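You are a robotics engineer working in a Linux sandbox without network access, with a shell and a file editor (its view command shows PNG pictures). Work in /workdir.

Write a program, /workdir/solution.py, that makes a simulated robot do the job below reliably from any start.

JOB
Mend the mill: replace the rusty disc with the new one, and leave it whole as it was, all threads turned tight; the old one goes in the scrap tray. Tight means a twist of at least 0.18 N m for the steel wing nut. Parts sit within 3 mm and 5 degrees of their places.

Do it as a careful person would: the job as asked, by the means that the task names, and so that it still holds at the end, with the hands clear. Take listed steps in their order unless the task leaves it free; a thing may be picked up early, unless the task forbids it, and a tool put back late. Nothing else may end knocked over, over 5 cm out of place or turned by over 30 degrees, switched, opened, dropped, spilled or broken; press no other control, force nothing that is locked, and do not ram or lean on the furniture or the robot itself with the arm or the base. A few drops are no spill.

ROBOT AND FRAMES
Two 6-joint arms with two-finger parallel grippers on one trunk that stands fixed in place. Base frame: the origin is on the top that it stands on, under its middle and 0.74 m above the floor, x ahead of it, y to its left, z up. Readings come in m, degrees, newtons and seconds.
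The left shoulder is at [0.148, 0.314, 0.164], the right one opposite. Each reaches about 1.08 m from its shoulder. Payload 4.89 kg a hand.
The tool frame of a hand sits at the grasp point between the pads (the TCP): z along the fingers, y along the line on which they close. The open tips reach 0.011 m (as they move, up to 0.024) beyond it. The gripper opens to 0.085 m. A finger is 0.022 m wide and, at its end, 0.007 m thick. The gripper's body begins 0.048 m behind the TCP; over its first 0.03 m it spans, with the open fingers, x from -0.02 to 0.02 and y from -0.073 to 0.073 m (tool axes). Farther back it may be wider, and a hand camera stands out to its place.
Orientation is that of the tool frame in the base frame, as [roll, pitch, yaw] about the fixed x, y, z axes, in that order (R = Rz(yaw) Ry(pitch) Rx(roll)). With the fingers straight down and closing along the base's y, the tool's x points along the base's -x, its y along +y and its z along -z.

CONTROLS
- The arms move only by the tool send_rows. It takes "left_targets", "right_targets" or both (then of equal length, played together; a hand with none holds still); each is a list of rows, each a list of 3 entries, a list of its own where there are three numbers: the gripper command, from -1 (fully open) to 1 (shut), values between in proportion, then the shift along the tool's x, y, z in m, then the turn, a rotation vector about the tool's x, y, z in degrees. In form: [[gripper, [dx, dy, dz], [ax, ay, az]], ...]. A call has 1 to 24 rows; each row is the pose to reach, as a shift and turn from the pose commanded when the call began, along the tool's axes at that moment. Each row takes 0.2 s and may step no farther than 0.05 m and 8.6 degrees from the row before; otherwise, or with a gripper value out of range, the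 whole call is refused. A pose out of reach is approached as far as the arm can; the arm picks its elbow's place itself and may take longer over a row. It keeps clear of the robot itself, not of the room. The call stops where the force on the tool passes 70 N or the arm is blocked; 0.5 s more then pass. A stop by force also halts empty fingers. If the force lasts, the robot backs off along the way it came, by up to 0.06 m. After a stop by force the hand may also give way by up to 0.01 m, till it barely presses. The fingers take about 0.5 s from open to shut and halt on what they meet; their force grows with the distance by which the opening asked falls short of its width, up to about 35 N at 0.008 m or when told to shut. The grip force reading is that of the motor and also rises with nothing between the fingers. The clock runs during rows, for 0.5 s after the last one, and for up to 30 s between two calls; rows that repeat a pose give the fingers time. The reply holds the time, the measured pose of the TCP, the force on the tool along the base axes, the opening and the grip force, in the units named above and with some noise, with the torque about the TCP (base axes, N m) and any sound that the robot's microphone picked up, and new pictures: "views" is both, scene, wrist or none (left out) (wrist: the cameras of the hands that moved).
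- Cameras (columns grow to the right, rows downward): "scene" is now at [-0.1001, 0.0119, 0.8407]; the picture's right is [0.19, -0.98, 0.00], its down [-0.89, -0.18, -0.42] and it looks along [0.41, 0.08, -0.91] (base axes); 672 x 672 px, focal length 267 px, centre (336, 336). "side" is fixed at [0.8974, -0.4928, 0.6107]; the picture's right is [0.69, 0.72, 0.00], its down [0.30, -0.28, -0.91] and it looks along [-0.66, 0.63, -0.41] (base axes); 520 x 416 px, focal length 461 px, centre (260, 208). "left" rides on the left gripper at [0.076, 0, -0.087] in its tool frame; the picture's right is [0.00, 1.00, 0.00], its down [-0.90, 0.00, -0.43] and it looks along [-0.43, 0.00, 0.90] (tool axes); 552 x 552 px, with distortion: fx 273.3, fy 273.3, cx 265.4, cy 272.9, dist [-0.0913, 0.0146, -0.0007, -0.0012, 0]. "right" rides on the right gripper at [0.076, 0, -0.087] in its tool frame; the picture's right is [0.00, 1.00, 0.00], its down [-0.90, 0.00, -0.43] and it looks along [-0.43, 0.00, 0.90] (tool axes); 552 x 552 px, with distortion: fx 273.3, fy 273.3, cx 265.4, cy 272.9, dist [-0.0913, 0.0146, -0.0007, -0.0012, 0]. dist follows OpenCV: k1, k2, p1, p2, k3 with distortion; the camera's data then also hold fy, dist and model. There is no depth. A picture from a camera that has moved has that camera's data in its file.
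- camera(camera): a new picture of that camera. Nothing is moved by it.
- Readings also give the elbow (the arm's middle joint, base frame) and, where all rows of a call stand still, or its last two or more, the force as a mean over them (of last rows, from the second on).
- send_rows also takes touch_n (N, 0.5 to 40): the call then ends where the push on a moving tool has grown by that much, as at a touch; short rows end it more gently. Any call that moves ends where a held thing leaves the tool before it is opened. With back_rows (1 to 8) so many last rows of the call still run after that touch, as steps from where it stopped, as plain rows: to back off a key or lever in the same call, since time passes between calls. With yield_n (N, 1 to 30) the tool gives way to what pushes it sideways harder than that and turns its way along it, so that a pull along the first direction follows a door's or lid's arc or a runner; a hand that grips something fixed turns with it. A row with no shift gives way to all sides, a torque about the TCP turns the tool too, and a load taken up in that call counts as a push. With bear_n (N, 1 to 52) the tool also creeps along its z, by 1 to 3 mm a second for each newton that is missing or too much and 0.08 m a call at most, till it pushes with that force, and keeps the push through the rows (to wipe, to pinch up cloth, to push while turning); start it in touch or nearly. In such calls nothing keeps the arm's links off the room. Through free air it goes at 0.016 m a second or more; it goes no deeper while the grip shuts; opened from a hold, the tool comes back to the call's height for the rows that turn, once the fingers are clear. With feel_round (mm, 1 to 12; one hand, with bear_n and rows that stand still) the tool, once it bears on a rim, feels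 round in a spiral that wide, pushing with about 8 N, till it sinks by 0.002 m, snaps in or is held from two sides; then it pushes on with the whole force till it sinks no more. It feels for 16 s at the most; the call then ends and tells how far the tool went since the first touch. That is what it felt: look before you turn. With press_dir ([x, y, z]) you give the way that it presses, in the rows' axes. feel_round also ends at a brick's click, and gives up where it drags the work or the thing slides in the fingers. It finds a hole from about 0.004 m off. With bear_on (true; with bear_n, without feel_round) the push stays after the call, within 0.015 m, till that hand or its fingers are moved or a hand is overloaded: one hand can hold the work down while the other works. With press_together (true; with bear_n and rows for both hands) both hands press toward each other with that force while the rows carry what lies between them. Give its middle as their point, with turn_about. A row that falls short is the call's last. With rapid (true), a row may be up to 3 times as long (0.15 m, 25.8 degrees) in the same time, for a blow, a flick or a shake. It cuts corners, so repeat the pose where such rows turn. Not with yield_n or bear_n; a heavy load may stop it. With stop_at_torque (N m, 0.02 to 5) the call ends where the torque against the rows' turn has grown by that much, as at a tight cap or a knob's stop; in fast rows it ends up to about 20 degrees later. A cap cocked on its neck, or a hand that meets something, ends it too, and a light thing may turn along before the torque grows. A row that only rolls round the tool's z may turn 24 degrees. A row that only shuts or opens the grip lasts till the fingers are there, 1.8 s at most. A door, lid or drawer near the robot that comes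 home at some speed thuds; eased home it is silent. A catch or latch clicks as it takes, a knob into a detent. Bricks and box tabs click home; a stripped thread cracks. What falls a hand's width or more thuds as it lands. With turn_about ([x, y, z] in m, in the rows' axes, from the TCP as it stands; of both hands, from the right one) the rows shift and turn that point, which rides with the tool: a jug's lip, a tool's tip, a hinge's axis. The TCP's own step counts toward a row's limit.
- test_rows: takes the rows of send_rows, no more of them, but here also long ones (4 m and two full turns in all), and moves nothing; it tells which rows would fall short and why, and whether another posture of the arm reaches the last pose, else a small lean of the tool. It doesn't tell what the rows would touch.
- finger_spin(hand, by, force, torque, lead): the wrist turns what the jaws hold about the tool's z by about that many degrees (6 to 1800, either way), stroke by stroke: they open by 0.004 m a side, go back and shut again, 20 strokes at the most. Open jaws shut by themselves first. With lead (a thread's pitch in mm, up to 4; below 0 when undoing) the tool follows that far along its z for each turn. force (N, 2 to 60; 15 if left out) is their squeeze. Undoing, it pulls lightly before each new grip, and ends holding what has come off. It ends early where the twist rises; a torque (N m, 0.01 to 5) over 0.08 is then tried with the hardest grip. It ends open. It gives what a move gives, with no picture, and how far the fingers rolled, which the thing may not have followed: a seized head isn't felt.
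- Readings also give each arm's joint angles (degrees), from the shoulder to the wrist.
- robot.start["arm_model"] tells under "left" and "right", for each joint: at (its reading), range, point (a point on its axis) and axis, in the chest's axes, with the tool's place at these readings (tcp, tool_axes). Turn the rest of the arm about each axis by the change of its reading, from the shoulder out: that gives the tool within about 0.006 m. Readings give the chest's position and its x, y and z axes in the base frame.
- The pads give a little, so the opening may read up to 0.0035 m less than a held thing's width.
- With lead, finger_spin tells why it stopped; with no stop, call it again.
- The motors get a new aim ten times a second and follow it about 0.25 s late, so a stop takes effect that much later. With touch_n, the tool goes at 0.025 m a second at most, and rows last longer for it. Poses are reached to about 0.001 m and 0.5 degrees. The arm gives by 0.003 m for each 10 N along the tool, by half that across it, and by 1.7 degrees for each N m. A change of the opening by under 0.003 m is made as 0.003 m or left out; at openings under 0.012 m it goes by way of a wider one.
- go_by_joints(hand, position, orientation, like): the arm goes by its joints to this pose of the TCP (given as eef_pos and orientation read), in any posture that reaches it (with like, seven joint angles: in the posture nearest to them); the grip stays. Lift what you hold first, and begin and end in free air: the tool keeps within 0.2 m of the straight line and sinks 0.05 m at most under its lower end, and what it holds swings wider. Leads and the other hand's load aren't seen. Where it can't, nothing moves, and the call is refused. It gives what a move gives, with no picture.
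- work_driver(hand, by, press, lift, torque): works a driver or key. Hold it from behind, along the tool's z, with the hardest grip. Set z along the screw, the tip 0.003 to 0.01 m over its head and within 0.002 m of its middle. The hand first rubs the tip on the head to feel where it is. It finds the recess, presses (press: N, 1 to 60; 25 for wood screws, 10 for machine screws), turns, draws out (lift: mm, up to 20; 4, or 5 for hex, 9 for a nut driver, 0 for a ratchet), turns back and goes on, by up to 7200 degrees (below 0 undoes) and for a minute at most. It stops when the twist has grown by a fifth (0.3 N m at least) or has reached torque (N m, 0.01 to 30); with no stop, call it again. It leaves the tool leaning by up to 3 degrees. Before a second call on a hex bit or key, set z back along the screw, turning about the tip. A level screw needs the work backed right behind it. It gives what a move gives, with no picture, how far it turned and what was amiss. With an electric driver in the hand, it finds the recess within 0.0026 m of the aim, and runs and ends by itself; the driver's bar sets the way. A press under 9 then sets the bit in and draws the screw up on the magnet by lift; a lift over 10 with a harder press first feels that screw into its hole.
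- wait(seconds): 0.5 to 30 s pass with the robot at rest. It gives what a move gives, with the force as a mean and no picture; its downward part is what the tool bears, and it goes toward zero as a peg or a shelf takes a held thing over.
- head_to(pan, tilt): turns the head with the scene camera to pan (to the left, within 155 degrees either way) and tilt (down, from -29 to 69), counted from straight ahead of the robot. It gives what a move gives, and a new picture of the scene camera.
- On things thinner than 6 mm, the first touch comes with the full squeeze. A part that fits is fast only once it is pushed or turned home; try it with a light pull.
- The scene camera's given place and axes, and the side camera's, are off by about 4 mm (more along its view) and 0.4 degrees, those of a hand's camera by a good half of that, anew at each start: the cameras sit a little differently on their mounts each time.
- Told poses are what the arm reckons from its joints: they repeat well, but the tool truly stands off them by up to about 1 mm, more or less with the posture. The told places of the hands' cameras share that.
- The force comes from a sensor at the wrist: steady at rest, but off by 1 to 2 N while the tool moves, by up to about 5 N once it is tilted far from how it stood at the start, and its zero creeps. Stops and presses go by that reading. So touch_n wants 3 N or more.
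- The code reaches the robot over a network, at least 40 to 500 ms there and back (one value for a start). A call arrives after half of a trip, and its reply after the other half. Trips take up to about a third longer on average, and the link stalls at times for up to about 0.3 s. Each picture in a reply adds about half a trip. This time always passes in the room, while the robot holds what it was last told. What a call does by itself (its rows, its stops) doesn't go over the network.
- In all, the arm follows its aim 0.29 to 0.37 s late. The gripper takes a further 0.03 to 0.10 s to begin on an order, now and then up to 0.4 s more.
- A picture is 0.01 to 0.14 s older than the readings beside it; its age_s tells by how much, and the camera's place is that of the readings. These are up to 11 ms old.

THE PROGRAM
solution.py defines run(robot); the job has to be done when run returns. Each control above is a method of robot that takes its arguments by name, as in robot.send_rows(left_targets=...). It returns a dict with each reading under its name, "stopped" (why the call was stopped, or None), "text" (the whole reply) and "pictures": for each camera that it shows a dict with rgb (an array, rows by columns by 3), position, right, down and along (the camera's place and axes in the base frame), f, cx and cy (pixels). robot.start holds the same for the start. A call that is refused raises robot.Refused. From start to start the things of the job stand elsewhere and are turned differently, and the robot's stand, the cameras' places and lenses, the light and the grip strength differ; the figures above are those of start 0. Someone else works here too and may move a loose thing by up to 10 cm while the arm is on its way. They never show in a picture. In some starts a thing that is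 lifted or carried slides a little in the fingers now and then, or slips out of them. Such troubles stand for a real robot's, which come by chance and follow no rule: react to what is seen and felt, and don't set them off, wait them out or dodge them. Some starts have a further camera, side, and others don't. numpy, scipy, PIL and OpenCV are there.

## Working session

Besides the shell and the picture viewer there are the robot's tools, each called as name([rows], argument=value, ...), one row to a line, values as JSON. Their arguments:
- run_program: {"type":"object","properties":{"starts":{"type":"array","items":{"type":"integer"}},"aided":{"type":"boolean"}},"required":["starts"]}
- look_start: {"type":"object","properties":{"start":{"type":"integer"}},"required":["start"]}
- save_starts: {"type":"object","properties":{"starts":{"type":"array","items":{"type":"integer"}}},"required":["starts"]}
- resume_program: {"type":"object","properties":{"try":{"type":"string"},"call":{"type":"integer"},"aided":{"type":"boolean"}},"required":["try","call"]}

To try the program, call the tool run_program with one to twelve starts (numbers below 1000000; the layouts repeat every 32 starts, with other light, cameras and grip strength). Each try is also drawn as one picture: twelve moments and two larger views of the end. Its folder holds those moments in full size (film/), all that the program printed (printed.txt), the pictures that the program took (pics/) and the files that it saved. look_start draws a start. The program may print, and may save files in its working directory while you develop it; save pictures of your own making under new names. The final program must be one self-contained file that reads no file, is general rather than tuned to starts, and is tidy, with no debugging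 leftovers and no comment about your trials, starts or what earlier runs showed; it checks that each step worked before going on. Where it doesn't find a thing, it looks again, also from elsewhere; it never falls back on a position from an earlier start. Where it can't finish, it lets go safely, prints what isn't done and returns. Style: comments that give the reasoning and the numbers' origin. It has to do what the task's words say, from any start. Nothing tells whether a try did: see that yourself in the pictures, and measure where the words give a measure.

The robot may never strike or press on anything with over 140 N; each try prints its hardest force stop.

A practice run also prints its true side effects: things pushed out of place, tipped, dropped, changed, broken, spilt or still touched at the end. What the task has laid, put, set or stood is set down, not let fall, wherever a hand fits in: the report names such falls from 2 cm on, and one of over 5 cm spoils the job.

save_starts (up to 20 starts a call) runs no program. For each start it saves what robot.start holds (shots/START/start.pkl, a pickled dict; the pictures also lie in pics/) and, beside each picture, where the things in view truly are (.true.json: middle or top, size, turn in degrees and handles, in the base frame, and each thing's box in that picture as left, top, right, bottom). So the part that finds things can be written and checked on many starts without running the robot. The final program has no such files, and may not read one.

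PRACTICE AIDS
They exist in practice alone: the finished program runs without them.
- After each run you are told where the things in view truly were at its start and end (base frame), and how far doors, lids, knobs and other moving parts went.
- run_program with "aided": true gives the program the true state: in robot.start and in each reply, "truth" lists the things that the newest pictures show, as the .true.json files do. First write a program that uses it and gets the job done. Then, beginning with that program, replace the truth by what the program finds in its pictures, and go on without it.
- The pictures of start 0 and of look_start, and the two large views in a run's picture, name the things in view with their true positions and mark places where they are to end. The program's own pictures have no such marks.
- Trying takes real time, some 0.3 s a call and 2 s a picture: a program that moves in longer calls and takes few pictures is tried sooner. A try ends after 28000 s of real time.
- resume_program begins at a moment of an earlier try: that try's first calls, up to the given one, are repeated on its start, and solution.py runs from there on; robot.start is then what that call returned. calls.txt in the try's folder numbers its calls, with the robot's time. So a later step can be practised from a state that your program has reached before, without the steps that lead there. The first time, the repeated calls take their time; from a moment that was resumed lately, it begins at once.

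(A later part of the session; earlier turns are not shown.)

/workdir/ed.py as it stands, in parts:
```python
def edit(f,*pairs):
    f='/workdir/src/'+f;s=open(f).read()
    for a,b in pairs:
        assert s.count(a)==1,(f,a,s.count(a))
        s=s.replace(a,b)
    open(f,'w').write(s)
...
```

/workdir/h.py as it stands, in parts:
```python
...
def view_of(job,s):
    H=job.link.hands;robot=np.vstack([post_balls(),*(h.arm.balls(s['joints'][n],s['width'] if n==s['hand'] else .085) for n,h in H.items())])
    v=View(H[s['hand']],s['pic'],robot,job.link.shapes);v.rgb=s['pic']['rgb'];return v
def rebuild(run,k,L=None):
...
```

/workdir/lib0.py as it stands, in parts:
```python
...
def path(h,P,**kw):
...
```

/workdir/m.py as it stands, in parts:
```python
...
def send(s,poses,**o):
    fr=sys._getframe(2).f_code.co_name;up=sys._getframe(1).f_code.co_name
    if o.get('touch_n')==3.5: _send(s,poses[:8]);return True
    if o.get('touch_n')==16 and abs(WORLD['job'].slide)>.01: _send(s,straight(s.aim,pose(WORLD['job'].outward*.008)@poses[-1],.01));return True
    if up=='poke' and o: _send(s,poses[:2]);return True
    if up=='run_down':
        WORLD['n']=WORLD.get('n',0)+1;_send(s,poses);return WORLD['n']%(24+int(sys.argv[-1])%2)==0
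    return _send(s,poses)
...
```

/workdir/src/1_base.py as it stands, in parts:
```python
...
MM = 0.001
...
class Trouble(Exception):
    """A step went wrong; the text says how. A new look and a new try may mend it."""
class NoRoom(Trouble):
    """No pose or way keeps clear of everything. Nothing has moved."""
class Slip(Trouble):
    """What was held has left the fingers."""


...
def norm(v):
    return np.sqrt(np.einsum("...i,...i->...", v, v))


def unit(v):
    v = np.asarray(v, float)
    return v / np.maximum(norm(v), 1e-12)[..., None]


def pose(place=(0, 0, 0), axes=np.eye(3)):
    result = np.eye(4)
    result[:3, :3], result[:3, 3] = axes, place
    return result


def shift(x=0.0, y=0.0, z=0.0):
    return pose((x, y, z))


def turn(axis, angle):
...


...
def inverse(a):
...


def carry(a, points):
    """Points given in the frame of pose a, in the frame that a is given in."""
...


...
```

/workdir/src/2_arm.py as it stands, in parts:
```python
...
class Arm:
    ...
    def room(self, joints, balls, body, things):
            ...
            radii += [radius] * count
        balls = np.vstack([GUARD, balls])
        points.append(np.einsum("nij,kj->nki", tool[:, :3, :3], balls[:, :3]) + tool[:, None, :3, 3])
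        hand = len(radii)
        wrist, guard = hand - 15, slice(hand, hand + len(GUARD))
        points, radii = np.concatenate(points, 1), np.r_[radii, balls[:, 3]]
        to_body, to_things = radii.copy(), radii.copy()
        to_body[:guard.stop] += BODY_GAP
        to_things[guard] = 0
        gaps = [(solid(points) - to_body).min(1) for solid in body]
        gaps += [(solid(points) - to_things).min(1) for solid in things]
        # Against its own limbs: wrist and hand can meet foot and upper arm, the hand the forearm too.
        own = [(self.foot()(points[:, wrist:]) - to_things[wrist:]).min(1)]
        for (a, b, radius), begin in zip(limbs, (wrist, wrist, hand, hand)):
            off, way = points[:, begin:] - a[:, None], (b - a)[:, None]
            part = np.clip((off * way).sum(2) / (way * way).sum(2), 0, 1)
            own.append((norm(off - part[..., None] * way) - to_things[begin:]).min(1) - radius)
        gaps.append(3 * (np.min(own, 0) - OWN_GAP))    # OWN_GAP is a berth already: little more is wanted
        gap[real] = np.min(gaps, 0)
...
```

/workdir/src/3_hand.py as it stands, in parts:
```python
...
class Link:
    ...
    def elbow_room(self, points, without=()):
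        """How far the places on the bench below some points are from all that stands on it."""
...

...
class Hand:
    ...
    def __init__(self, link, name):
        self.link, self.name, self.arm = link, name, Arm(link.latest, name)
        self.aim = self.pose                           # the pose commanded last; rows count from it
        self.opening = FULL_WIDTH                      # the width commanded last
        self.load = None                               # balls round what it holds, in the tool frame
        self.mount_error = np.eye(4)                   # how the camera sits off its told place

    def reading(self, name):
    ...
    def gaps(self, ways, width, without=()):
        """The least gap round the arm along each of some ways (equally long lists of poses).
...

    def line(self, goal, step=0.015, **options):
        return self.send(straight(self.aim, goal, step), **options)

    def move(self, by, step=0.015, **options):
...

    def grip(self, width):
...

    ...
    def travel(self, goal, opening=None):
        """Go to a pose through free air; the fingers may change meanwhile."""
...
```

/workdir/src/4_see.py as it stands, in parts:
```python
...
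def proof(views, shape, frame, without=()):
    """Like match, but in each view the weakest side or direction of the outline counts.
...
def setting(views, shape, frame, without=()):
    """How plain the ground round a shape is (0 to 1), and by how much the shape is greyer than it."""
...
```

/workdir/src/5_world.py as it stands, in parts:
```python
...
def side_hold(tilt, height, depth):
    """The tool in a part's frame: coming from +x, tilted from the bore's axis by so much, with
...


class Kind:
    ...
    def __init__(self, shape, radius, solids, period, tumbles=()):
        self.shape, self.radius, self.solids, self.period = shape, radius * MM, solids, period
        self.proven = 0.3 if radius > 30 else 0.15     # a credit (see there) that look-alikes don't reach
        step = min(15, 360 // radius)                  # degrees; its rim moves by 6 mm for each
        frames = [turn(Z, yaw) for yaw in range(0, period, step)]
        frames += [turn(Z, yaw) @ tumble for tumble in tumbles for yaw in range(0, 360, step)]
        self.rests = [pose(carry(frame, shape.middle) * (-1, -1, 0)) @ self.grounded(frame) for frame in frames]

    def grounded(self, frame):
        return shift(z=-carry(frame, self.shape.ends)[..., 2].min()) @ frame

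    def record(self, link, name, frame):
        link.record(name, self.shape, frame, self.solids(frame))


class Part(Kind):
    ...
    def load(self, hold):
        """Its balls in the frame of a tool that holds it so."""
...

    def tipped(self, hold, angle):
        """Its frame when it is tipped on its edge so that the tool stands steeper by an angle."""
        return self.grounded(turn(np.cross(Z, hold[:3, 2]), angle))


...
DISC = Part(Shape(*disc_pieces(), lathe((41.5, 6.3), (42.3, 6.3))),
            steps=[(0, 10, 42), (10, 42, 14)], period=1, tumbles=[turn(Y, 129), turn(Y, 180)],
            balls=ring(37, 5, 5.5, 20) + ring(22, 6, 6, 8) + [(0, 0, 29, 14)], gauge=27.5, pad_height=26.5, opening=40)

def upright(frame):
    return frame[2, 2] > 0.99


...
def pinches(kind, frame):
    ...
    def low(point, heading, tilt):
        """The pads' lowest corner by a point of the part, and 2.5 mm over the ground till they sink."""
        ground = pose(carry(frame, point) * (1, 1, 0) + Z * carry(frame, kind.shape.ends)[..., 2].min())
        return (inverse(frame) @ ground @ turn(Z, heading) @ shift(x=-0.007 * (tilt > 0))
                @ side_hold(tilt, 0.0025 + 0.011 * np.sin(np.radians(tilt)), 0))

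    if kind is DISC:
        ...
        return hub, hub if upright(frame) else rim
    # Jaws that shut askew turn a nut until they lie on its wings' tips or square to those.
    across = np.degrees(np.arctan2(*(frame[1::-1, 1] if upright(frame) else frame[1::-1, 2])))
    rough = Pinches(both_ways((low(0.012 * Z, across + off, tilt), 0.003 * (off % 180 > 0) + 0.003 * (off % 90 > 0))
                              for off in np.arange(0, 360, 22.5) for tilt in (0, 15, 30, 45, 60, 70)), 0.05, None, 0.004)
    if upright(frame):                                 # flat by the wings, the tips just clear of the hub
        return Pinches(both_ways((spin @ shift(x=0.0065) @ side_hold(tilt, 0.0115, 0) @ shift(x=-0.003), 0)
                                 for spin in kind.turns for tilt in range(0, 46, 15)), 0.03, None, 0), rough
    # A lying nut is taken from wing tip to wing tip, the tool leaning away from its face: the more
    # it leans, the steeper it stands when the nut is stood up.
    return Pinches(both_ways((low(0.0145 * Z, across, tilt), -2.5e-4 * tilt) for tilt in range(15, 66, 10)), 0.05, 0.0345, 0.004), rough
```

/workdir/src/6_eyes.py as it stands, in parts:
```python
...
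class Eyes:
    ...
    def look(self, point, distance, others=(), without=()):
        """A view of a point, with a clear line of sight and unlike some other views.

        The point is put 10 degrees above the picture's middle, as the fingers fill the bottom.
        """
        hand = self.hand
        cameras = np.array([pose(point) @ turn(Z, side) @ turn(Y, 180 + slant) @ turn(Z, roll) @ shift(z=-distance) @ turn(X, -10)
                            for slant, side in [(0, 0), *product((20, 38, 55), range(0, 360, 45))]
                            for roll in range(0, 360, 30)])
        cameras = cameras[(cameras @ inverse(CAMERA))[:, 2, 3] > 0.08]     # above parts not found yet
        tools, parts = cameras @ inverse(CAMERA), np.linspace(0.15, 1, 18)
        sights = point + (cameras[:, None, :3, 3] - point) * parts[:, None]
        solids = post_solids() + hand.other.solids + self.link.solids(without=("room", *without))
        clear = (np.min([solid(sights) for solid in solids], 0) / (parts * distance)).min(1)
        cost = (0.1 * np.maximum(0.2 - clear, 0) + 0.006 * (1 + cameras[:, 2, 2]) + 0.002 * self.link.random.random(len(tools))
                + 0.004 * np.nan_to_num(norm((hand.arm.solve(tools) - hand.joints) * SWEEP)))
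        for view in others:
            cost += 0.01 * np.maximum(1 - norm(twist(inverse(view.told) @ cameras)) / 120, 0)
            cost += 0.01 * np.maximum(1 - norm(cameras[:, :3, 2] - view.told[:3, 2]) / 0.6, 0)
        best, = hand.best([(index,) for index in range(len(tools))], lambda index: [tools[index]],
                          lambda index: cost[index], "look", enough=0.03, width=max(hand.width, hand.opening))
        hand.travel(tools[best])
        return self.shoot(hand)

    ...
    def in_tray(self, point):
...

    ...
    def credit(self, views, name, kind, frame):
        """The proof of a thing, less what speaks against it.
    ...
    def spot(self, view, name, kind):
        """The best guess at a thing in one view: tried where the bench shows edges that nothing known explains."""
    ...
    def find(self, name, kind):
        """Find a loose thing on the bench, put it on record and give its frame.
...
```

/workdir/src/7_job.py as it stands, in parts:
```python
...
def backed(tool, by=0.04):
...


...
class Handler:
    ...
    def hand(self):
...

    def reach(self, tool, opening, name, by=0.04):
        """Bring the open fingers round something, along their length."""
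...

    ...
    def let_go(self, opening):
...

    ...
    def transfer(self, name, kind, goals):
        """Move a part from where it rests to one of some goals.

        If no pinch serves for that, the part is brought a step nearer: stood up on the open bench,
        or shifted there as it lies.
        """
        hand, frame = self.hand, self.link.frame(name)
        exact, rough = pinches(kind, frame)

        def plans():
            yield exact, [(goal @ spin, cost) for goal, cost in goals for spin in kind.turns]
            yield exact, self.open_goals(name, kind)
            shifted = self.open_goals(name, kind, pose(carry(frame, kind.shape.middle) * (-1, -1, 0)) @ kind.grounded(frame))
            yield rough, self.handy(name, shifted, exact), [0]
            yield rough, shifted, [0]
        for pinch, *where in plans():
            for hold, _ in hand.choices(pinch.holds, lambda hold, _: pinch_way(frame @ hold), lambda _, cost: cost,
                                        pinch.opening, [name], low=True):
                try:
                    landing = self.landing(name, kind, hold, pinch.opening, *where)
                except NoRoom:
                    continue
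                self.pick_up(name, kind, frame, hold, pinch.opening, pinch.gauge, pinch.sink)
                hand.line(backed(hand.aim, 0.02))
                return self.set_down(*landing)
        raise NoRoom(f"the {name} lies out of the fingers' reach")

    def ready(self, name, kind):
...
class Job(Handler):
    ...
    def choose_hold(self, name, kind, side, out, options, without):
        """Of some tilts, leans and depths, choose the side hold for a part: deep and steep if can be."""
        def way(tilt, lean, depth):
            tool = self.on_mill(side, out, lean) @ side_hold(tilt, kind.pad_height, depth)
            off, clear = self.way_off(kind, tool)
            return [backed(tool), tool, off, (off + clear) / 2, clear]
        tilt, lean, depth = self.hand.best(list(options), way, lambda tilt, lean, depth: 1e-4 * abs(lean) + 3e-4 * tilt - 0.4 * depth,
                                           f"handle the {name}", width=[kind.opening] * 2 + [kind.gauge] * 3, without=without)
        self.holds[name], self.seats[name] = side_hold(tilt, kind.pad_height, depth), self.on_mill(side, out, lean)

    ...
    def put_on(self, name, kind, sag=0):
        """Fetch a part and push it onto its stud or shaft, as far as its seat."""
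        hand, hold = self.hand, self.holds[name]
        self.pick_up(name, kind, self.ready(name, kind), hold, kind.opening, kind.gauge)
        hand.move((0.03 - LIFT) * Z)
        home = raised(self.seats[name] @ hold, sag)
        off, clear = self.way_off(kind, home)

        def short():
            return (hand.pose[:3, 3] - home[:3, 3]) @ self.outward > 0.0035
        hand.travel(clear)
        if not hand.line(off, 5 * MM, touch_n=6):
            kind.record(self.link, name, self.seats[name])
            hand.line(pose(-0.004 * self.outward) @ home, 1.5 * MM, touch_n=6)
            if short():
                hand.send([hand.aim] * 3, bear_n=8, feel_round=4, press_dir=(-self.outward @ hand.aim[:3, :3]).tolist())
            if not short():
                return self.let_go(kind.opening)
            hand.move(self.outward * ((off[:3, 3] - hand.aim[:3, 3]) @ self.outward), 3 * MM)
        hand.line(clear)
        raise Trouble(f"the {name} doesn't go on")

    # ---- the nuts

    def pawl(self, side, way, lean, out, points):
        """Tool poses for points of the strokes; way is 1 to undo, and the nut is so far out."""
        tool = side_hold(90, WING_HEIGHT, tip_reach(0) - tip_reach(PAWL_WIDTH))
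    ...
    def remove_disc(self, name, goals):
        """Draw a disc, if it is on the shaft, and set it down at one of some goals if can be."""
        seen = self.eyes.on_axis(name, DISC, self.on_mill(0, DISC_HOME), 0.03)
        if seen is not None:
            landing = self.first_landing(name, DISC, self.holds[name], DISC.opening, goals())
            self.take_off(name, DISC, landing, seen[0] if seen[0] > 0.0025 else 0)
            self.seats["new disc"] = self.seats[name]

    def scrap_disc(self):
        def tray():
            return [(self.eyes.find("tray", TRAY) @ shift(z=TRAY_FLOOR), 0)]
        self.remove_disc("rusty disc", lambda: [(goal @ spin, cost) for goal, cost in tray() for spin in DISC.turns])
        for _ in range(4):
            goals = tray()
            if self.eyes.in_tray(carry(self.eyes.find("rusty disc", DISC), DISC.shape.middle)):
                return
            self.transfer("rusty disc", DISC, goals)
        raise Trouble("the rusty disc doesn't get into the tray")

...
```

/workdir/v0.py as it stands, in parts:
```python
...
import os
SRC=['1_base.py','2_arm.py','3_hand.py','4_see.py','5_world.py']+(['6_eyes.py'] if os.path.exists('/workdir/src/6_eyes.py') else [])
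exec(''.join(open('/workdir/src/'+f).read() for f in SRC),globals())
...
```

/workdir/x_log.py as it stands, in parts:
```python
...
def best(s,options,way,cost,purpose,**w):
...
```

```bash
cd /workdir; cat /tmp/fd1.out /tmp/fd2.out | tail -20; ls -la /tmp/fd*.pk; ps aux | grep fd.py | head; cat fd.py; cat m.py; cat x_drop.py; cat x_log.py
```

```text
-rw-r--r-- 1 agent agent 66732 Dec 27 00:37 /tmp/fd1.pk
-rw-r--r-- 1 agent agent 38848 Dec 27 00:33 /tmp/fd2.pk
agent    10385  0.0  0.0   4320  2668 ?        S    00:43   0:00 grep fd.py
# finder check: spot() on every single view with a loose part in truth, resting() on close pairs
from h import *
import pickle
out=[]
for run in sys.argv[2:]:
    L=sh2.load(run);seen={}
    for k in range(11,len(L)):
        s=L[k];name=s['tag'][5:] if s['tag'].startswith('find') else name
        if s['tag'].startswith('on_axis') or 'stand' in s['tag']: continue
        kind=NUT if 'nut' in name else DISC if 'disc' in name else TRAY
        T=[x for x in s['truth'] if ('nut' in x['name'] if kind is NUT else name in x['name'] if kind is DISC else 'nix' in x['name'])]
        T=[np.array(x.get('centre') or x['top']) for x in T];T=[c for c in T if c[2]<.06 and not any(n!=name and 'nut' in n and norm(f[:2,3]-c[:2])<.012 for n,f in s['frames'].items())]
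        key=(name,tuple(np.round(T[0],2)) if T else None,s['tag'][:4]);seen[key]=seen.get(key,0)+1
        if seen[key]>(5 if s['tag'][:4]=='tour' else 2): continue
        job,_=rebuild(run,k,L);v=view_of(job,s)
        T=[c for c in T if v.shows(c[None],[name],.015)[0]]
        q,f=job.eyes.spot(v,name,kind)
        err=min([norm((carry(f,kind.shape.middle)-c)[:2]) for c in T],default=9) if f is not None else 9
        out.append(dict(run=run,k=k,name=name,q=q,f=f,err=err,vis=bool(T),dist=T and norm(T[0]-v.camera[:3,3])))
    pickle.dump(out,open(sys.argv[1],'wb'))
# kinematic rehearsal of the whole job with perfect eyes
from h import *
import mock
def alltruth(n):
    T={}
    for k in (n+32*k for k in range(6)): T={**mock.truths(k),**T}
    if n%32==0: T['leaflet']={'centre':[-.204,-.198,0],'yaw':90}
    T.setdefault('leaflet',{'centre':[.4,.25,0],'yaw':90});T.setdefault('nix scrap',{'top':[.08,.22,0],'yaw':90})
    return T
LOG=[];WORLD={};LOOK=[True]
def survey(e):
    link=e.link;T=WORLD['T'];yk=T['mill yoke'];f=1 if abs(yk['yaw'])<90 else -1
    mill=mill_pose(.1+f*.024,yk['centre'][1],0 if f>0 else 180);e.set_mill(mill,aimed(carry(mill,(-SHAFT_HEIGHT,0,MILL_INSET)),Z,mill[:3,2]))
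    e.hand=link.hands['right' if f<0 else 'left'];link.things['room']=bench_solids(e.bench,np.sign(e.hand.arm.shoulder@e.bench[:3,1]))
    link.over_bench=box(e.bench,(-BENCH_DEPTH,-BENCH_HALF,-1),(0,BENCH_HALF,2))
    l=T['leaflet'];link.things['clutter']=[box(pose((*l['centre'][:2],0))@turn(Z,l['yaw']),(-.24,-.12,0),(.24,.12,.28))]
    e.park(e.hand.other);t=T['nix scrap'];TRAY.record(link,'tray',pose((*t['top'][:2],0))@turn(Z,t['yaw']));DISC.record(link,'new disc',pose((*T['new disc']['centre'][:2],0)))
def find(e,name,kind):
    f=e.link.frame(name)
    if LOOK[0]: e.look(carry(f,kind.shape.middle),.18+kind.radius,without=[name])
    return f
def on_axis(e,name,kind,home,far):
    if name not in e.link.shapes or not mounted(e.link.frame(name)): return None
    v=[]
    for k in range(2*LOOK[0]): v.append(e.look(carry(home,kind.shape.middle),.16+kind.radius,v,[name]))
    return 0,0
Eyes.survey,Eyes.find,Eyes.on_axis=survey,find,on_axis
Eyes.shoot=lambda e,h:types.SimpleNamespace(told=h.pose@CAMERA)
Handler.clasp=lambda s,n,g:s.hand.grip(g or .036)
_send=Hand.send
def send(s,poses,**o):
    fr=sys._getframe(2).f_code.co_name;up=sys._getframe(1).f_code.co_name
    if o.get('touch_n')==3.5: _send(s,poses[:8]);return True
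    if o.get('touch_n')==16 and abs(WORLD['job'].slide)>.01: _send(s,straight(s.aim,pose(WORLD['job'].outward*.008)@poses[-1],.01));return True
    if up=='poke' and o: _send(s,poses[:2]);return True
    if up=='run_down':
        WORLD['n']=WORLD.get('n',0)+1;_send(s,poses);return WORLD['n']%(24+int(sys.argv[-1])%2)==0
    return _send(s,poses)
Hand.send=send;Job.press_wing=lambda *a:True;Hand.force=lambda s,g:0*Z
_best=Hand.best
def best(s,options,way,cost,purpose,**w):
    o=_best(s,options,way,cost,purpose,**w)
    if purpose!='look' and 'park' not in purpose:
        LOG.append(purpose.split()[0]+':'+','.join(str(int(x if abs(x)>=1 else x*1e3)) if np.isscalar(x) else '(%.2f %.2f)'%tuple(x[:2,3]) for x in o[:2+('set' not in purpose)])+'|%.0f'%(s.gaps([way(*o)],w['width'],w.get('without',()))[0]*1e3))
    return o
Hand.best=best
def new(n):
    WORLD.clear();WORLD['T']=alltruth(n);m=mock.Mock(n,globals());job=WORLD['job']=Job(m);LOG.clear();return job,m
if __name__=='__main__':
  for n in map(int,sys.argv[1:]):
    job,m=new(n);t=time.time()
    for what,step in job.steps():
        try: step()
        except Trouble as e: LOG.append(f'\n   FAIL {what}: {e}');break
    else: job.stand_clear()
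    print(n,WORLD['T']['mill yoke']['centre'][1],'t',int(m.t),'cpu',int(time.time()-t),' '.join(LOG),flush=True)

# development only: lets parts fall on purpose, to practise getting them back
DROP=dict(load=None,left=-1,n=0,rng=None)
_snd=Hand.send
def send(s,poses,**o):
    D=DROP
    if s.load is None: return _snd(s,poses,**o)
    if D['rng'] is None: D['rng']=np.random.default_rng(int(abs(s.link.robot.start['right_eef_pos'][0]*1e4+s.link.robot.start['left_eef_pos'][1]*1e5)))
    if D['load'] is not s.load: D['load']=s.load;D['left']=int(D['rng'].integers(0,42)) if D['rng'].random()<DROP_P and D['n']<DROP_MAX else 10**6
    if o or len(poses)<=D['left']:
        if not o: D['left']-=len(poses)
        return _snd(s,poses,**o)
    k=D['left'];D['n']+=1
    if k: _snd(s,poses[:k])
    s.load=None;s.opening=min(s.width+.025,.085);log('    DROPPED at',s.pose[:3,3]*1e3);_snd(s,poses[k:k+3]);s.grip(0)
    raise Slip('dropped on purpose')
Hand.send=send
DROP_P,DROP_MAX=.45,5
# development logging (never part of the final file)
import traceback,time,pickle,sys
np.set_printoptions(precision=1,suppress=True,linewidth=200)
LOGF=open('log.txt','w')
def log(*a): print(*a,file=LOGF,flush=True)
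def tlist(d):
    t=d.get('truth') or []
    return t.get('things',[]) if isinstance(t,dict) else t
def tshow(d,keys=('nut','disc','yoke')):
    return ' '.join('%s%s/%s'%(x['name'].split()[-1][0] if 'disc' not in x['name'] else x['name'][0].upper(),[round(v*1e3) for v in x['centre']],x.get('tilt')) for x in tlist(d) if any(k in x['name'] for k in keys)).replace(', ',',')
_call=Link.call
NCALL=[0]
def call(s,control,**k):
    d=_call(s,control,**k);NCALL[0]+=1
    why=d.get('stopped') or ''
    if 'out of reach' in d.get('text',''): why+=str([l for l in d['text'].split('\n') if 'out of reach' in l])
    snd=[l for l in d.get('text','').split('\n') if 'sound' in l.lower() or 'hear' in l.lower()]
    h='left' if 'left_targets' in k else 'right'
    if 'feel_round' in k: log('    FEEL',[l for l in d['text'].split('\n') if 'feel' in l or 'felt' in l or 'touch' in l])
    if (why or snd) and control=='send_rows':
        log('    #%d'%NCALL[0],d['time_s'],why.replace('the force on the tool ','').split(';')[0][:170].replace('changed by as much as was asked','touch').replace(' (%s hand)'%h,''),snd or '',np.array(d[h+'_eef_pos'])*1e3,d[h+'_wrist_force'],d[h+'_width'])
    return d
Link.call=call
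def allows(s,p):
    NCALL[0]+=1;p=thinned(p,24)
    try: text=s.link.robot.test_rows(**s.rows(p))["text"]
    except s.link.robot.Refused as e: text='fall short REFUSED '+str(e)
    r="fall short" not in text
    if not r: log('    refused #%d'%NCALL[0],p[-1][:3,3]*1e3,sys._getframe(1).f_code.co_name,text[:120].replace('\n',' '))
    return r
Hand.allows=allows
def short(x):
    if isinstance(x,np.ndarray) and x.shape==(4,4): return '<%s up%.2f y%.0f>'%((x[:3,3]*1e3).round(1),x[2,2],np.degrees(np.arctan2(x[1,0],x[0,0])))
    if isinstance(x,(tuple,list)): return '('+','.join(map(short,x[:4]))+')'
    if isinstance(x,(float,np.floating)): return '%.3g'%x
    return str(x) if isinstance(x,(str,int,np.integer,bool,np.bool_,type(None))) else '.'
def wrap(cls,name,truth=True):
    f=getattr(cls,name)
    def g(s,*a,**k):
        t=time.process_time();r=f(s,*a,**k);d=s.link.latest;h=getattr(s,'hand',None)
        log('  ',name,[x for x in a if isinstance(x,(str,int))],'->',short(r),'#%d'%NCALL[0],d['time_s'],'cpu%.0f'%(time.process_time()-t),*(['w %.1f'%(h.width*1e3),tshow(d)] if truth else []));return r
    setattr(cls,name,g)
for n in('clasp','let_go'): wrap(Handler,n)
for n in('run_down','poke','tighten'): wrap(Job,n,False)
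for n in('spot','spot_mill','measure_mill'): wrap(Eyes,n,False)
wrap(Handler,'landing',False)
def truth_error(s,kind,f):
    c=carry(f,kind.shape.middle);T=[np.array(t.get('centre') or t['top']) for t in tlist(s.link.latest) if {id(NUT):'nut',id(DISC):'disc',id(TRAY):'nix'}[id(kind)] in t['name']]
    return min(((c-t)*1e3 for t in T),key=lambda v:norm(v[:2]),default=None)
_find=Eyes.find
def find(s,name,kind):
    n=len(SHOTS);f=_find(s,name,kind);log('   find',name,short(f),'err',truth_error(s,kind,f),'views',len(SHOTS)-n,'proof %.2f'%proof([LAST[0]],kind.shape,f,[name]),'#%d'%NCALL[0],s.link.latest['time_s']);return f
Eyes.find=find
_on=Eyes.on_axis
def on_axis(s,name,kind,home,far):
    n=len(SHOTS);r=_on(s,name,kind,home,far)
    if len(SHOTS)>n: log('   on_axis',name,short(r),'views',len(SHOTS)-n,'match %.2f'%match([LAST[0]],kind.shape,home@shift(z=r[0])@turn(Z,r[1]),[name])[0] if r else '','#%d'%NCALL[0],tshow(s.link.latest))
    return r
Eyes.on_axis=on_axis
SHOTS=[];LAST=[None];SHOTF=open('shots.pk','wb')
_shoot=Eyes.shoot
def shoot(s,hand):
    v=LAST[0]=_shoot(s,hand);d=s.link.latest;f=sys._getframe(1)
    while f.f_code.co_name in('look','look_round'): f=f.f_back
    SHOTS.append(0);pic=dict(d['pictures'][hand.name]);pic['rgb']=cv2.imencode('.png',pic['rgb'])[1]
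    pickle.dump(dict(tag=f.f_code.co_name+' '+str(f.f_locals.get('name','')),call=NCALL[0],hand=hand.name,pic=pic,truth=tlist(d),tool=hand.pose,width=hand.width,mount=hand.mount_error,mill=s.mill,bench=s.bench,frames={k:x[1] for k,x in s.link.shapes.items()},joints={h.name:h.joints for h in s.link.hands.values()}),SHOTF);SHOTF.flush()
    return v
Eyes.shoot=shoot
_best=Hand.best
def best(s,options,way,cost,purpose,**w):
    o=_best(s,options,way,cost,purpose,**w)
    if purpose!='look' and 'park' not in purpose: log('   best',purpose,short(o),'gap %.0f'%(s.gaps([way(*o)],w['width'],w.get('without',()))[0]*1e3))
    return o
Hand.best=best
_persist=Job.persist
def persist(s,step):
    def logged():
        try: step()
        except Exception as e:
            log('FAIL',repr(e),'#%d'%NCALL[0],s.link.latest['time_s'],' < '.join(f.name for f in traceback.extract_tb(e.__traceback__)[::-1]),tshow(s.link.latest));raise
    r=_persist(s,logged);log('DONE' if r else 'GAVE UP',getattr(step,'func',step).__name__,'#%d'%NCALL[0],s.link.latest['time_s'],'cpu %.0f'%time.process_time(),tshow(s.link.latest));return r
Job.persist=persist

_force=Hand.force
def force(s,goal):
    r=_force(s,goal);f=sys._getframe(1)
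    if f.f_code.co_name=='press_wing':
        l=f.f_locals;F=(r-l['rest'])@l['nut'][:3,:3];e=carry(inverse(l['nut'])@s.pose,l['edge']);PW.append('%.0f@%.0f/%.0fN'%(100*np.cross(e,F)[2],np.degrees(np.arctan2(-e[1],e[0])),norm(F)))
    return r
Hand.force=force;PW=[]
_pw=Job.press_wing
def press_wing(s,*a):
    PW.clear();r=_pw(s,*a);log('    press',r,' '.join(PW));return r
Job.press_wing=press_wing
_pick=Handler.pick_up
def pick_up(s,name,kind,frame,hold,*a):
    log('   pick',name,short(frame),'tilt %.0f'%np.degrees(np.arccos(np.clip(-(frame@hold)[2,2],-1,1))),'to axis %.0f'%np.degrees(np.arccos(np.clip(-hold[2,2],-1,1))),short(a));return _pick(s,name,kind,frame,hold,*a)
Handler.pick_up=pick_up
```

```bash
cd /workdir; cp -r src old/src_039pre; cat ed.py; cat > /tmp/e1.py <<'EOF'
import sys; sys.path.insert(0,'/workdir')
from ed import *
edit('6_eyes.py',('''lambda index: cost[index], "look", enough=0.03, width=max(hand.width, hand.opening))''',
 '''lambda index: cost[index], "look", width=max(hand.width, hand.opening), enough=0.03, least=0.012)'''))
edit('2_arm.py',('''        to_things[guard] = 0
''','''        to_things[guard] = 0
        to_things[wrist - 11:wrist] += 0.02            # the forearm's housings bulge beyond its tube
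'''))
edit('3_hand.py',('''                self.load = None
                raise Slip("a part slipped out of the fingers")
''','''                self.check_load()
'''),('''    def line(self, goal,''','''    def check_load(self):
        """The load has moved in the fingers: shut them to feel whether it is gone."""
        load, self.load = self.load, None
        self.grip(0)
        if self.width < 2 * MM:
            raise Slip("a part slipped out of the fingers")
        self.load = load
        raise Slip("a part shifted in the fingers")

    def line(self, goal,'''))
edit('1_base.py',('"""What was held has left the fingers."""','"""What was held has left the fingers, or its place between them."""'))
edit('7_job.py',('return [backed(tool), tool, off, (off + clear) / 2, clear]','return [backed(tool), tool, off, (off + clear) / 2, clear, off]'),
 ('width=[kind.opening] * 2 + [kind.gauge] * 3','width=[kind.opening] * 2 + [kind.gauge] * 4'))
EOF
python3 /tmp/e1.py; cat h.py; cat rc.py; cat build.sh
```

```text
def edit(f,*pairs):
    f='/workdir/src/'+f;s=open(f).read()
    for a,b in pairs:
        assert s.count(a)==1,(f,a,s.count(a))
        s=s.replace(a,b)
    open(f,'w').write(s)
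def cut(f,a,b,new=''):
    f='/workdir/src/'+f;s=open(f).read();i=s.index(a);j=s.index(b,i) if b else len(s);open(f,'w').write(s[:i]+new+s[j:])
# offline: rebuild the program's state at a recorded picture, on a kinematic mock
import sys,time,glob,types,numpy as np,mock,sh2,vis
from PIL import Image,ImageDraw
np.set_printoptions(precision=2,suppress=True,linewidth=200)
exec(''.join(open(f).read() for f in sorted(glob.glob('/workdir/src/*.py'))),globals())
def put(m,joints,width=None):
    for h,q in joints.items():
        T=m.T[h]=m.arm[h].tools(q)[0];m.d[h+'_eef_pos']=T[:3,3].tolist();m.d[h+'_orientation']=Rotation.from_matrix(T[:3,:3]).as_euler('xyz',degrees=True).tolist()
        m.d[h+'_joint angles']=np.insert(q,2,0).tolist()
def view_of(job,s):
    H=job.link.hands;robot=np.vstack([post_balls(),*(h.arm.balls(s['joints'][n],s['width'] if n==s['hand'] else .085) for n,h in H.items())])
    v=View(H[s['hand']],s['pic'],robot,job.link.shapes);v.rgb=s['pic']['rgb'];return v
def rebuild(run,k,L=None):
    L=L or sh2.load(run);s=L[k];m=mock.Mock(3,globals());put(m,s['joints']);m.d[s['hand']+'_width']=s['width'];m.start=m.d
    job=Job(m);e=job.eyes;link=job.link;e.hand=link.hands[L[2]['hand']];e.hand.opening=s['width'];t=s if k>6 or len(L)<8 else L[7]
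    e.hand.mount_error=next(x['mount'] for x in L[max(k,7):]+[s] if x['hand']==e.hand.name)
    e.set_mill(t['mill'],t['bench']);e.views=[view_of(job,x) for x in L[:7]]
    link.things['room']=bench_solids(e.bench,np.sign(e.hand.arm.shoulder@e.bench[:3,1]));link.over_bench=box(e.bench,(-BENCH_DEPTH,-BENCH_HALF,-1),(0,BENCH_HALF,2));e.map_bench()
    if 'rusty disc' not in s['frames']: link.forget('rusty disc')
    for n,f in s['frames'].items():
        if n=='yoke': job.slide=(inverse(e.mill)@f)[2,3];link.record('yoke',YOKE,f,yoke_solids(e.mill,job.slide))
        elif n!='mill': (NUT if 'nut' in n else DISC if 'disc' in n else TRAY).record(link,n,f)
    return job,L
def why(hand,q,**k):
    b=gripper_balls(hand.width);r={n:hand.arm.room(q,b,[],s)[0] for n,s in hand.link.things.items()}
    r.update(post=hand.arm.room(q,b,post_solids(),[])[0],other=hand.arm.room(q,b,hand.other.solids,[])[0],own=hand.arm.room(q,b,[],[])[0])
    return {n:int(v*1e3) for n,v in sorted(r.items(),key=lambda x:x[1])[:4]}
def overlay(view,items,box=None,z=2):
    I=Image.fromarray(view.rgb);box=box or (0,0,552,552)
    I=I.crop(box).resize((int((box[2]-box[0])*z),int((box[3]-box[1])*z)),Image.BICUBIC);d=ImageDraw.Draw(I)
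    for shape,frame,wo in items:
        p,a,_=view.outline(shape,frame,wo)
        for u,v in (view.project(carry(frame,p))-box[:2])*z: d.ellipse([u-1,v-1,u+1,v+1],fill=(0,255,255))
    return I
def around(view,p,r):
    u,v=view.project(np.array(p)).astype(int);return (u-r,v-r,u+r,v+r)
def map_picture(e,z=3):
    cells=e.cells();out=[]
    for view in e.views:
        shown=view.shows(cells.reshape(-1,3),margin=.008).reshape(cells.shape[:2]);rgb=sample(view.rgb,view.project(cells))*shown[...,None];out.append(rgb)
    c=e.link.things['clutter'][0](cells+.1*Z);out.append(np.dstack([(c<-.024)*255,(c<0)*128,0*c]).astype(np.uint8))
    return [Image.fromarray(o.astype(np.uint8)).resize((240*z//2,140*z//2)) for o in out]
# recovery rehearsal: python3 rc.py layout kind(n/d) rest(l/s) count
from m import *
n=int(sys.argv[1]);what=sys.argv[2];LOOK[0]=False;rng=np.random.default_rng(n);kind=NUT if what[0]=='n' else DISC
job,mm=new(n);job.prepare();job.ready('new disc',DISC);link=job.link;e=job.eyes;name='first nut' if kind is NUT else 'new disc'
if kind is DISC:
    for k in NUTS: job.undo_nut(k)
home={job.hand.name:job.hand.joints};rests=[r for r in kind.rests if upright(r)==(what[1]=='s')];P=[]
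_pu=Handler.pick_up
def pu(s,name,kind,frame,hold,*a): P.append('%d/%s'%(np.degrees(np.arccos(-(frame@hold)[2,2]))+.5,'g' if a[1] else '-'));return _pu(s,name,kind,frame,hold,*a)
Handler.pick_up=pu;sg=np.sign(job.hand.arm.shoulder[1]);res=[]
while len(res)<int(sys.argv[3]):
    p=carry(e.bench,(-rng.uniform(.02,.3),0,0));p[1]=sg*rng.uniform(-.2,.36)
    if link.elbow_room(p,[name])<kind.radius*.7: continue
    frame=pose(p+Z*e.floor(kind,p))@rests[rng.integers(len(rests))];kind.record(link,name,frame);P.clear();LOG.clear();t=time.time()
    try: job.ready(name,kind);r='ok'
    except Trouble as x: r='FAIL '+str(x)[:40];job.held=job.hand.load=None
    res.append(r=='ok');print('%.2f %.2f'%tuple(p[:2]),'up%.1f'%frame[2,2],r,P,[l.split(')')[-1] for l in LOG],'cpu%.0f'%(time.time()-t),flush=True)
print(np.mean(res))
#!/bin/bash
# build.sh [extra files]: concatenates the modules into solution.py
cd /workdir; cat "$@" > solution.py; python3 -m py_compile solution.py && wc -l solution.py
```

```bash
cd /workdir; cat > /tmp/e2.py <<'EOF'
import sys; sys.path.insert(0,'/workdir')
from ed import *
edit('5_world.py',('''    def record(self, link, name, frame):
        link.record''','''    def ground(self, frame):
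        """The place that it rests on, under its middle."""
        return pose((*carry(frame, self.shape.middle)[:2], carry(frame, self.shape.ends)[..., 2].min()))

    def record(self, link, name, frame):
        link.record'''),
('''def upright(frame):''','''def low_hold(tilt):
    """The tool tilted so much, with the pads' lowest corner 2.5 mm over the ground."""
    return side_hold(tilt, 0.0025 + 0.011 * np.sin(np.radians(tilt)), 0)


def upright(frame):'''),
('''        """The pads' lowest corner by a point of the part, and 2.5 mm over the ground till they sink."""
        ground = pose(carry(frame, point) * (1, 1, 0) + Z * carry(frame, kind.shape.ends)[..., 2].min())
        return (inverse(frame) @ ground @ turn(Z, heading) @ shift(x=-0.007 * (tilt > 0))
                @ side_hold(tilt, 0.0025 + 0.011 * np.sin(np.radians(tilt)), 0))
''','''        """A low hold with the pads' lowest corner by a point of the part."""
        ground = pose((*carry(frame, point)[:2], kind.ground(frame)[2, 3]))
        return inverse(frame) @ ground @ turn(Z, heading) @ shift(x=-0.007 * (tilt > 0)) @ low_hold(tilt)
'''),
('''    # A lying nut is taken''','''    if abs(frame[2, 1]) < 0.5:                         # it stands on its wings' edges and has to fall over first
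        return [rough._replace(holds=[])] * 2
    # A lying nut is taken'''))
edit('7_job.py',('''        If no pinch serves for that, the part is brought a step nearer: stood up on the open bench,
        or shifted there as it lies.
''','''        If no pinch serves for that, the part is brought a step nearer: stood up on the open bench,
        shifted there as it lies, or at least shoved.
'''),('''        raise NoRoom(f"the {name} lies out of the fingers' reach")
''','''        self.shove(name, kind)

    def shove(self, name, kind):
        """Push a part a little way towards the open bench with shut fingers, best across a nut's wings."""
        hand, frame = self.hand, self.link.frame(name)
        ground = kind.ground(frame)

        def room(point):
            return min(self.link.elbow_room(point, [name]), -self.link.over_bench(point), 0.12)

        def way(push, aside, tilt):
            start = pose(-(kind.radius + 0.022) * unit(push)) @ ground @ turn(Z, aside) @ low_hold(tilt)
            end = pose(push + 0.012 * unit(push)) @ start
            return [backed(start), start, end, backed(end)]
        pushes = [turn(Z, heading)[:3, 0] * 0.04 for heading in range(0, 360, 30)]
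        options = list(product([push for push in pushes if room(ground[:3, 3] + push) > min(room(ground[:3, 3]), 0.06)],
                               range(0, 360, 30), (0, 20, 40, 60)))
        options = [option for option, gap in zip(options, hand.gaps([way(*option)[:2] for option in options], 0)) if gap > 0]
        how = hand.best(options, way,
                        lambda push, _, tilt: 5e-5 * tilt - 0.3 * room(ground[:3, 3] + push) - 0.2 * abs(push @ frame[:3, 1]),
                        f"get at the {name}", width=0, without=[name], low=True)
        self.reach(way(*how)[1], 0, name)
        kind.record(self.link, name, pose(how[0]) @ frame)
        hand.line(way(*how)[2], 3 * MM, touch_n=10)
        hand.line(backed(hand.aim))
'''),
('''        hand.travel(clear)
        if not hand.line(off, 5 * MM, touch_n=6):
            kind.record(self.link, name, self.seats[name])
            hand.line(pose(-0.004 * self.outward) @ home, 1.5 * MM, touch_n=6)
            if short():
                hand.send([hand.aim] * 3, bear_n=8, feel_round=4, press_dir=(-self.outward @ hand.aim[:3, :3]).tolist())
            if not short():
                return self.let_go(kind.opening)
            hand.move(self.outward * ((off[:3, 3] - hand.aim[:3, 3]) @ self.outward), 3 * MM)
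        hand.line(clear)
        raise Trouble(f"the {name} doesn't go on")
''','''        hand.travel(clear)
        try:
            if hand.line(off, 5 * MM, touch_n=6):
                raise Trouble(f"the {name} met something on its way in")
            kind.record(self.link, name, self.seats[name])
            hand.line(pose(-0.004 * self.outward) @ home, 1.5 * MM, touch_n=6)
            if short():
                hand.send([hand.aim] * 3, bear_n=8, feel_round=4, press_dir=(-self.outward @ hand.aim[:3, :3]).tolist())
            if short():
                raise Trouble(f"the {name} doesn't go on")
            self.let_go(kind.opening)
        finally:
            if hand.load is not None:                  # whatever went wrong, it leaves the way it came
                hand.move(self.outward * max((off[:3, 3] - hand.aim[:3, 3]) @ self.outward, 0), 3 * MM)
                hand.line(clear)
'''),
('''        """Draw a disc, if it is on the shaft, and set it down at one of some goals if can be."""''',
 '''        """Draw a disc off the shaft and set it down, at one of some goals if can be. False if it isn't on."""'''),
('''            self.seats["new disc"] = self.seats[name]

''','''            self.seats["new disc"] = self.seats[name]
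        return seen is not None

'''),
('''        self.remove_disc("rusty disc", lambda: [(goal @ spin, cost) for goal, cost in tray() for spin in DISC.turns])
        for _ in range(4):
            goals = tray()
            if self.eyes.in_tray(carry(self.eyes.find("rusty disc", DISC), DISC.shape.middle)):
                return
            self.transfer("rusty disc", DISC, goals)
''','''        laid = self.remove_disc("rusty disc", lambda: [(goal @ spin, cost) for goal, cost in tray() for spin in DISC.turns])
        for _ in range(5):
            goals = tray()
            # One that has only fallen in is lifted and laid in properly.
            if self.eyes.in_tray(carry(self.eyes.find("rusty disc", DISC), DISC.shape.middle)) and laid:
                return
            self.transfer("rusty disc", DISC, goals)
            laid = True
'''))
edit('4_see.py',)
EOF
python3 /tmp/e2.py; ls -la /tmp/fd*.pk; cat /tmp/fd1.out /tmp/fd2.out
```

```text
-rw-r--r-- 1 agent agent 66732 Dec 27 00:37 /tmp/fd1.pk
-rw-r--r-- 1 agent agent 38848 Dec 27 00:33 /tmp/fd2.pk
-rw-r--r-- 1 agent agent  6341 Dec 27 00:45 /tmp/fd3.pk
-rw-r--r-- 1 agent agent  3328 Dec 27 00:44 /tmp/fd4.pk
```

```bash
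cd /workdir; cat > /tmp/e3.py <<'EOF'
import sys; sys.path.insert(0,'/workdir')
from ed import *
edit('5_world.py',('''        self.rests = [pose(carry(frame, shape.middle) * (-1, -1, 0)) @ self.grounded(frame) for frame in frames]

    def grounded(self, frame):
        return shift(z=-carry(frame, self.shape.ends)[..., 2].min()) @ frame
''','''        self.rests = [inverse(self.ground(frame)) @ frame for frame in frames]
'''),('''        return self.grounded(turn(np.cross(Z, hold[:3, 2]), angle))''','''        frame = turn(np.cross(Z, hold[:3, 2]), angle)
        return shift(z=-self.ground(frame)[2, 3]) @ frame'''))
edit('7_job.py',('pose(carry(frame, kind.shape.middle) * (-1, -1, 0)) @ kind.grounded(frame))','inverse(kind.ground(frame)) @ frame)'))
s=open('/workdir/x_drop.py').read()
s=s.replace('''s.load=None;s.opening=min''','''L=s.load;s.load=None;s.opening=min''').replace(''';s.grip(0)
    raise Slip('dropped on purpose')''',''';s.load=L;s.check_load()''')
open('/workdir/x_drop.py','w').write(s)
EOF
python3 /tmp/e3.py; grep -n grounded src/*.py *.py; timeout 560 python3 m.py 0 1 2>&1 | tail
```

```text
0 0.1 t 577 cpu 36 handle:75,0,17|15 handle:75,0,17|15 handle:66,0,13|6 set:(0.20 0.04),0|18 set:(0.22 0.14),0|12 turn:0|7 set:(0.20 -0.26),0|11 turn:-15|7 slide:-1,75,0|6 set:(0.14 -0.12),10|13 slide:-1,75,0|6 turn:15|7 tighten:25,85,6|10 turn:0|7 tighten:10,85,6|10
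1 0.0 t 604 cpu 50 handle:75,30,17|15 handle:75,-15,17|15 handle:74,-20,13|3 set:(-0.00 -0.14),0|19 set:(-0.00 -0.24),0|12 turn:0|7 set:(-0.02 -0.30),0|12 turn:-15|7 slide:-1,75,0|6 set:(0.09 0.23),20|11 slide:-1,75,0|6 turn:15|7 tighten:25,85,6|10 turn:0|7 tighten:10,85,6|10
```

```bash
cd /workdir; timeout 570 python3 m.py 2 19 3 17 2>&1 | tail; ls -la /tmp/fd[34].pk; cat /tmp/fd1.out /tmp/fd2.out
```

```text
2 -0.1 t 594 cpu 46 handle:79,-20,7|10 handle:75,0,17|15 handle:66,0,13|6 set:(-0.00 -0.12),0|18 set:(-0.00 -0.22),0|14 turn:-5|7 set:(-0.00 -0.30),0|12 turn:-15|7 slide:-1,75,0|6 set:(0.17 0.08),10|12 slide:-1,75,0|6 turn:5|2 tighten:15,85,6|10 turn:0|7 tighten:10,85,6|10
19 0.05 t 607 cpu 59 handle:75,20,17|15 handle:79,-40,7|2 handle:74,24,9|3 set:(-0.00 -0.15),0|21 set:(-0.00 -0.25),0|11 turn:0|7 set:(-0.02 -0.31),0|14 turn:-10|5 slide:-1,85,-15|7 set:(0.07 0.15),20|13 slide:-1,85,-15|7 turn:15|7 tighten:25,85,6|10 turn:-20|4 tighten:0,85,6|10
3 0.1 t 611 cpu 58 handle:75,10,17|15 handle:83,25,7|5 handle:72,16,13|5 set:(-0.00 -0.14),0|21 set:(-0.00 -0.24),0|11 turn:0|7 set:(-0.02 -0.30),0|12 turn:-5|2 slide:1,85,15|7 set:(0.04 0.19),20|10 slide:1,85,15|7 turn:15|7 tighten:25,85,6|10 turn:5|7 tighten:15,85,6|10
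17 -0.05 t 592 cpu 54 handle:83,40,7|6 handle:75,0,17|15 handle:66,-4,13|6 set:(-0.00 -0.13),0|14 set:(-0.00 -0.23),0|12 turn:20|4 set:(-0.00 -0.31),0|11 turn:-15|7 slide:-1,75,0|6 set:(0.04 0.15),10|10 slide:-1,75,0|6 turn:10|5 tighten:20,85,6|10 turn:0|7 tighten:10,85,6|10
-rw-r--r-- 1 agent agent 10888 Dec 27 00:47 /tmp/fd3.pk
-rw-r--r-- 1 agent agent 16827 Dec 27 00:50 /tmp/fd4.pk
```

```bash
cd /workdir; ps aux | grep fd.py | grep -v grep | cut -c1-150; cat /tmp/fd1.out /tmp/fd2.out /tmp/fd3.out /tmp/fd4.out 2>/dev/null | tail; cat > /tmp/ev.py <<'EOF'
import pickle,numpy as np,sys
R=[r for f in sys.argv[1:] for r in pickle.load(open(f,'rb'))]
for kind in ('nut','disc','tray'):
    S=[r for r in R if kind in r['name']]
    if not S: continue
    hit=sorted(r['q'] for r in S if r['err']<.012);miss=[r for r in S if r['vis'] and r['err']>=.012];false=sorted(r['q'] for r in S if r['err']>=.012)
    print(kind,len(S),'vis',sum(r['vis'] for r in S),'hit',len(hit))
    print('  hit q',' '.join('%.2f'%q for q in hit[:14]),'... median %.2f'%np.median(hit) if hit else '')
    print('  false q',' '.join('%.2f'%q for q in false[::-1][:14]))
    print('  missed',[(r['run'][-7:],r['k'],round(r['q'],2),round(r['dist'],2)) for r in miss][:20])
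EOF
python3 /tmp/ev.py /tmp/fd3.pk /tmp/fd4.pk
```

```text
nut 64 vis 51 hit 47
  hit q 0.01 0.09 0.13 0.20 0.21 0.22 0.22 0.23 0.24 0.25 0.26 0.27 0.27 0.30 ... median 0.39
  false q 0.15 0.12 0.10 0.10 0.06 0.06 0.06 0.06 0.03 0.01 0.00 -0.03 -0.12 -0.19
  missed [('_start0', 60, np.float64(0.03), np.float64(0.3)), ('_start0', 65, np.float64(0.12), np.float64(0.29)), ('_start3', 36, np.float64(0.15), np.float64(0.35)), ('_start4', 18, np.float64(0.1), np.float64(0.19))]
disc 40 vis 26 hit 24
  hit q 0.30 0.49 0.49 0.58 0.59 0.61 0.63 0.64 0.64 0.65 0.66 0.68 0.72 0.72 ... median 0.70
  false q 0.26 0.26 0.21 0.20 0.19 0.13 0.09 0.05 0.03 0.00 0.00 0.00 0.00 0.00
  missed [('_start0', 12, np.float64(0.05), np.float64(0.24)), ('_start4', 31, 0, np.float64(0.29))]
tray 9 vis 4 hit 3
  hit q 0.52 0.55 0.55 ... median 0.55
  false q 0.60 0.09 0.01 0.00 0.00 0.00
  missed [('_start2', 23, 0, np.float64(0.27))]
```

```bash
cd /workdir; cat > /tmp/tr.py <<'EOF'
import sys; sys.path.insert(0,'/workdir')
import os; os.chdir('/workdir')
from h import *
for run in sys.argv[1:]:
    L=sh2.load(run);out=[]
    job,_=rebuild(run,7,L);e=job.eyes
    T=next(np.array(x['top']) for s in L for x in s['truth'] if 'nix' in x['name'])
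    sv=[]
    for v in e.views[:4]:
        q,f=e.spot(v,'tray',TRAY);sv.append('%.2f/%s'%(q,'-' if f is None else '%d'%(1e3*norm((f[:3,3]-T)[:2]))))
    ks=[k for k,s in enumerate(L) if s['tag'].endswith(' tray')]
    for k in ks:
        f=next((s['frames']['tray'] for s in L[k+1:] if 'tray' in s['frames'] and not s['tag'].endswith(' tray')),None)
        if f is None: continue
        job,_=rebuild(run,k,L);v=view_of(job,L[k]);pl,gr=setting([v],TRAY.shape,f,['tray'])
        out.append('%d:%.2f(p%.2f,pl%.2f)'%(k,job.eyes.credit([v],'tray',TRAY,f),proof([v],TRAY.shape,f,['tray']),pl))
    print(run,sv,out,flush=True)
EOF
timeout 570 python3 /tmp/tr.py 038_start2 038_start0 038_start3 038_start8 038_start13 038_start1 038_start19 038_start10 038_start29 038_start4 038_start6 2>&1 | tail -20
```

```text
038_start2 ['0.63/6', '0.29/0', '0.00/376', '0.56/0'] ['7:0.44(p0.38,pl0.92)', '8:0.52(p0.45,pl0.93)', '23:0.46(p0.36,pl0.98)', '24:0.50(p0.43,pl0.94)', '46:0.55(p0.48,pl0.94)', '68:0.45(p0.38,pl0.95)', '69:0.51(p0.44,pl0.93)', '70:0.65(p0.61,pl0.89)', '98:0.61(p0.54,pl0.94)', '128:0.49(p0.46,pl0.88)', '156:0.60(p0.59,pl0.86)']
038_start0 ['0.53/7', '0.71/4', '0.12/865', '0.68/2'] ['7:0.43(p0.40,pl0.89)', '8:0.60(p0.50,pl0.97)']
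038_start3 ['0.00/287', '0.31/2', '0.00/318', '0.58/3'] ['7:0.46(p0.39,pl0.94)', '8:0.51(p0.44,pl0.94)']
038_start8 ['0.50/2', '0.38/4', '0.00/430', '0.33/3'] ['7:0.52(p0.50,pl0.88)', '8:0.52(p0.45,pl0.94)', '23:0.49(p0.45,pl0.90)', '24:0.68(p0.63,pl0.92)']
038_start13 ['0.00/175', '0.00/7', '0.00/301', '0.29/3'] ['7:0.64(p0.65,pl0.83)', '8:0.45(p0.40,pl0.91)', '26:0.51(p0.46,pl0.92)', '27:0.45(p0.34,pl0.99)']
038_start1 ['0.37/4', '0.16/27', '0.10/1', '0.46/1'] ['7:0.50(p0.46,pl0.91)', '8:0.62(p0.52,pl0.98)', '27:0.59(p0.49,pl0.98)', '28:0.49(p0.37,pl0.99)']
038_start19 ['0.00/636', '0.17/1', '0.43/3', '0.64/3'] ['7:0.47(p0.46,pl0.87)', '8:0.61(p0.52,pl0.97)', '34:0.35(p0.34,pl0.86)', '35:0.40(p0.39,pl0.87)', '36:0.46(p0.48,pl0.83)', '37:0.55(p0.48,pl0.94)']
038_start10 ['0.00/901', '0.31/5', '0.08/5', '0.51/5'] ['7:0.64(p0.59,pl0.91)', '8:0.59(p0.47,pl1.00)', '25:0.59(p0.51,pl0.95)', '26:0.59(p0.52,pl0.94)']
038_start29 ['0.00/273', '0.02/468', '0.00/258', '0.42/2'] ['7:0.56(p0.49,pl0.94)', '8:0.72(p0.68,pl0.90)']
038_start4 ['0.55/2', '0.16/4', '0.00/30', '0.07/2'] ['7:0.43(p0.38,pl0.91)', '8:0.68(p0.60,pl0.95)', '23:0.53(p0.46,pl0.93)', '24:0.56(p0.47,pl0.96)', '28:0.55(p0.56,pl0.83)', '29:0.59(p0.61,pl0.83)']
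038_start6 ['0.60/3', '0.44/2', '0.22/3', '0.47/3'] ['7:0.55(p0.48,pl0.93)', '8:0.62(p0.54,pl0.95)', '40:0.47(p0.40,pl0.93)', '41:0.61(p0.56,pl0.91)']
```

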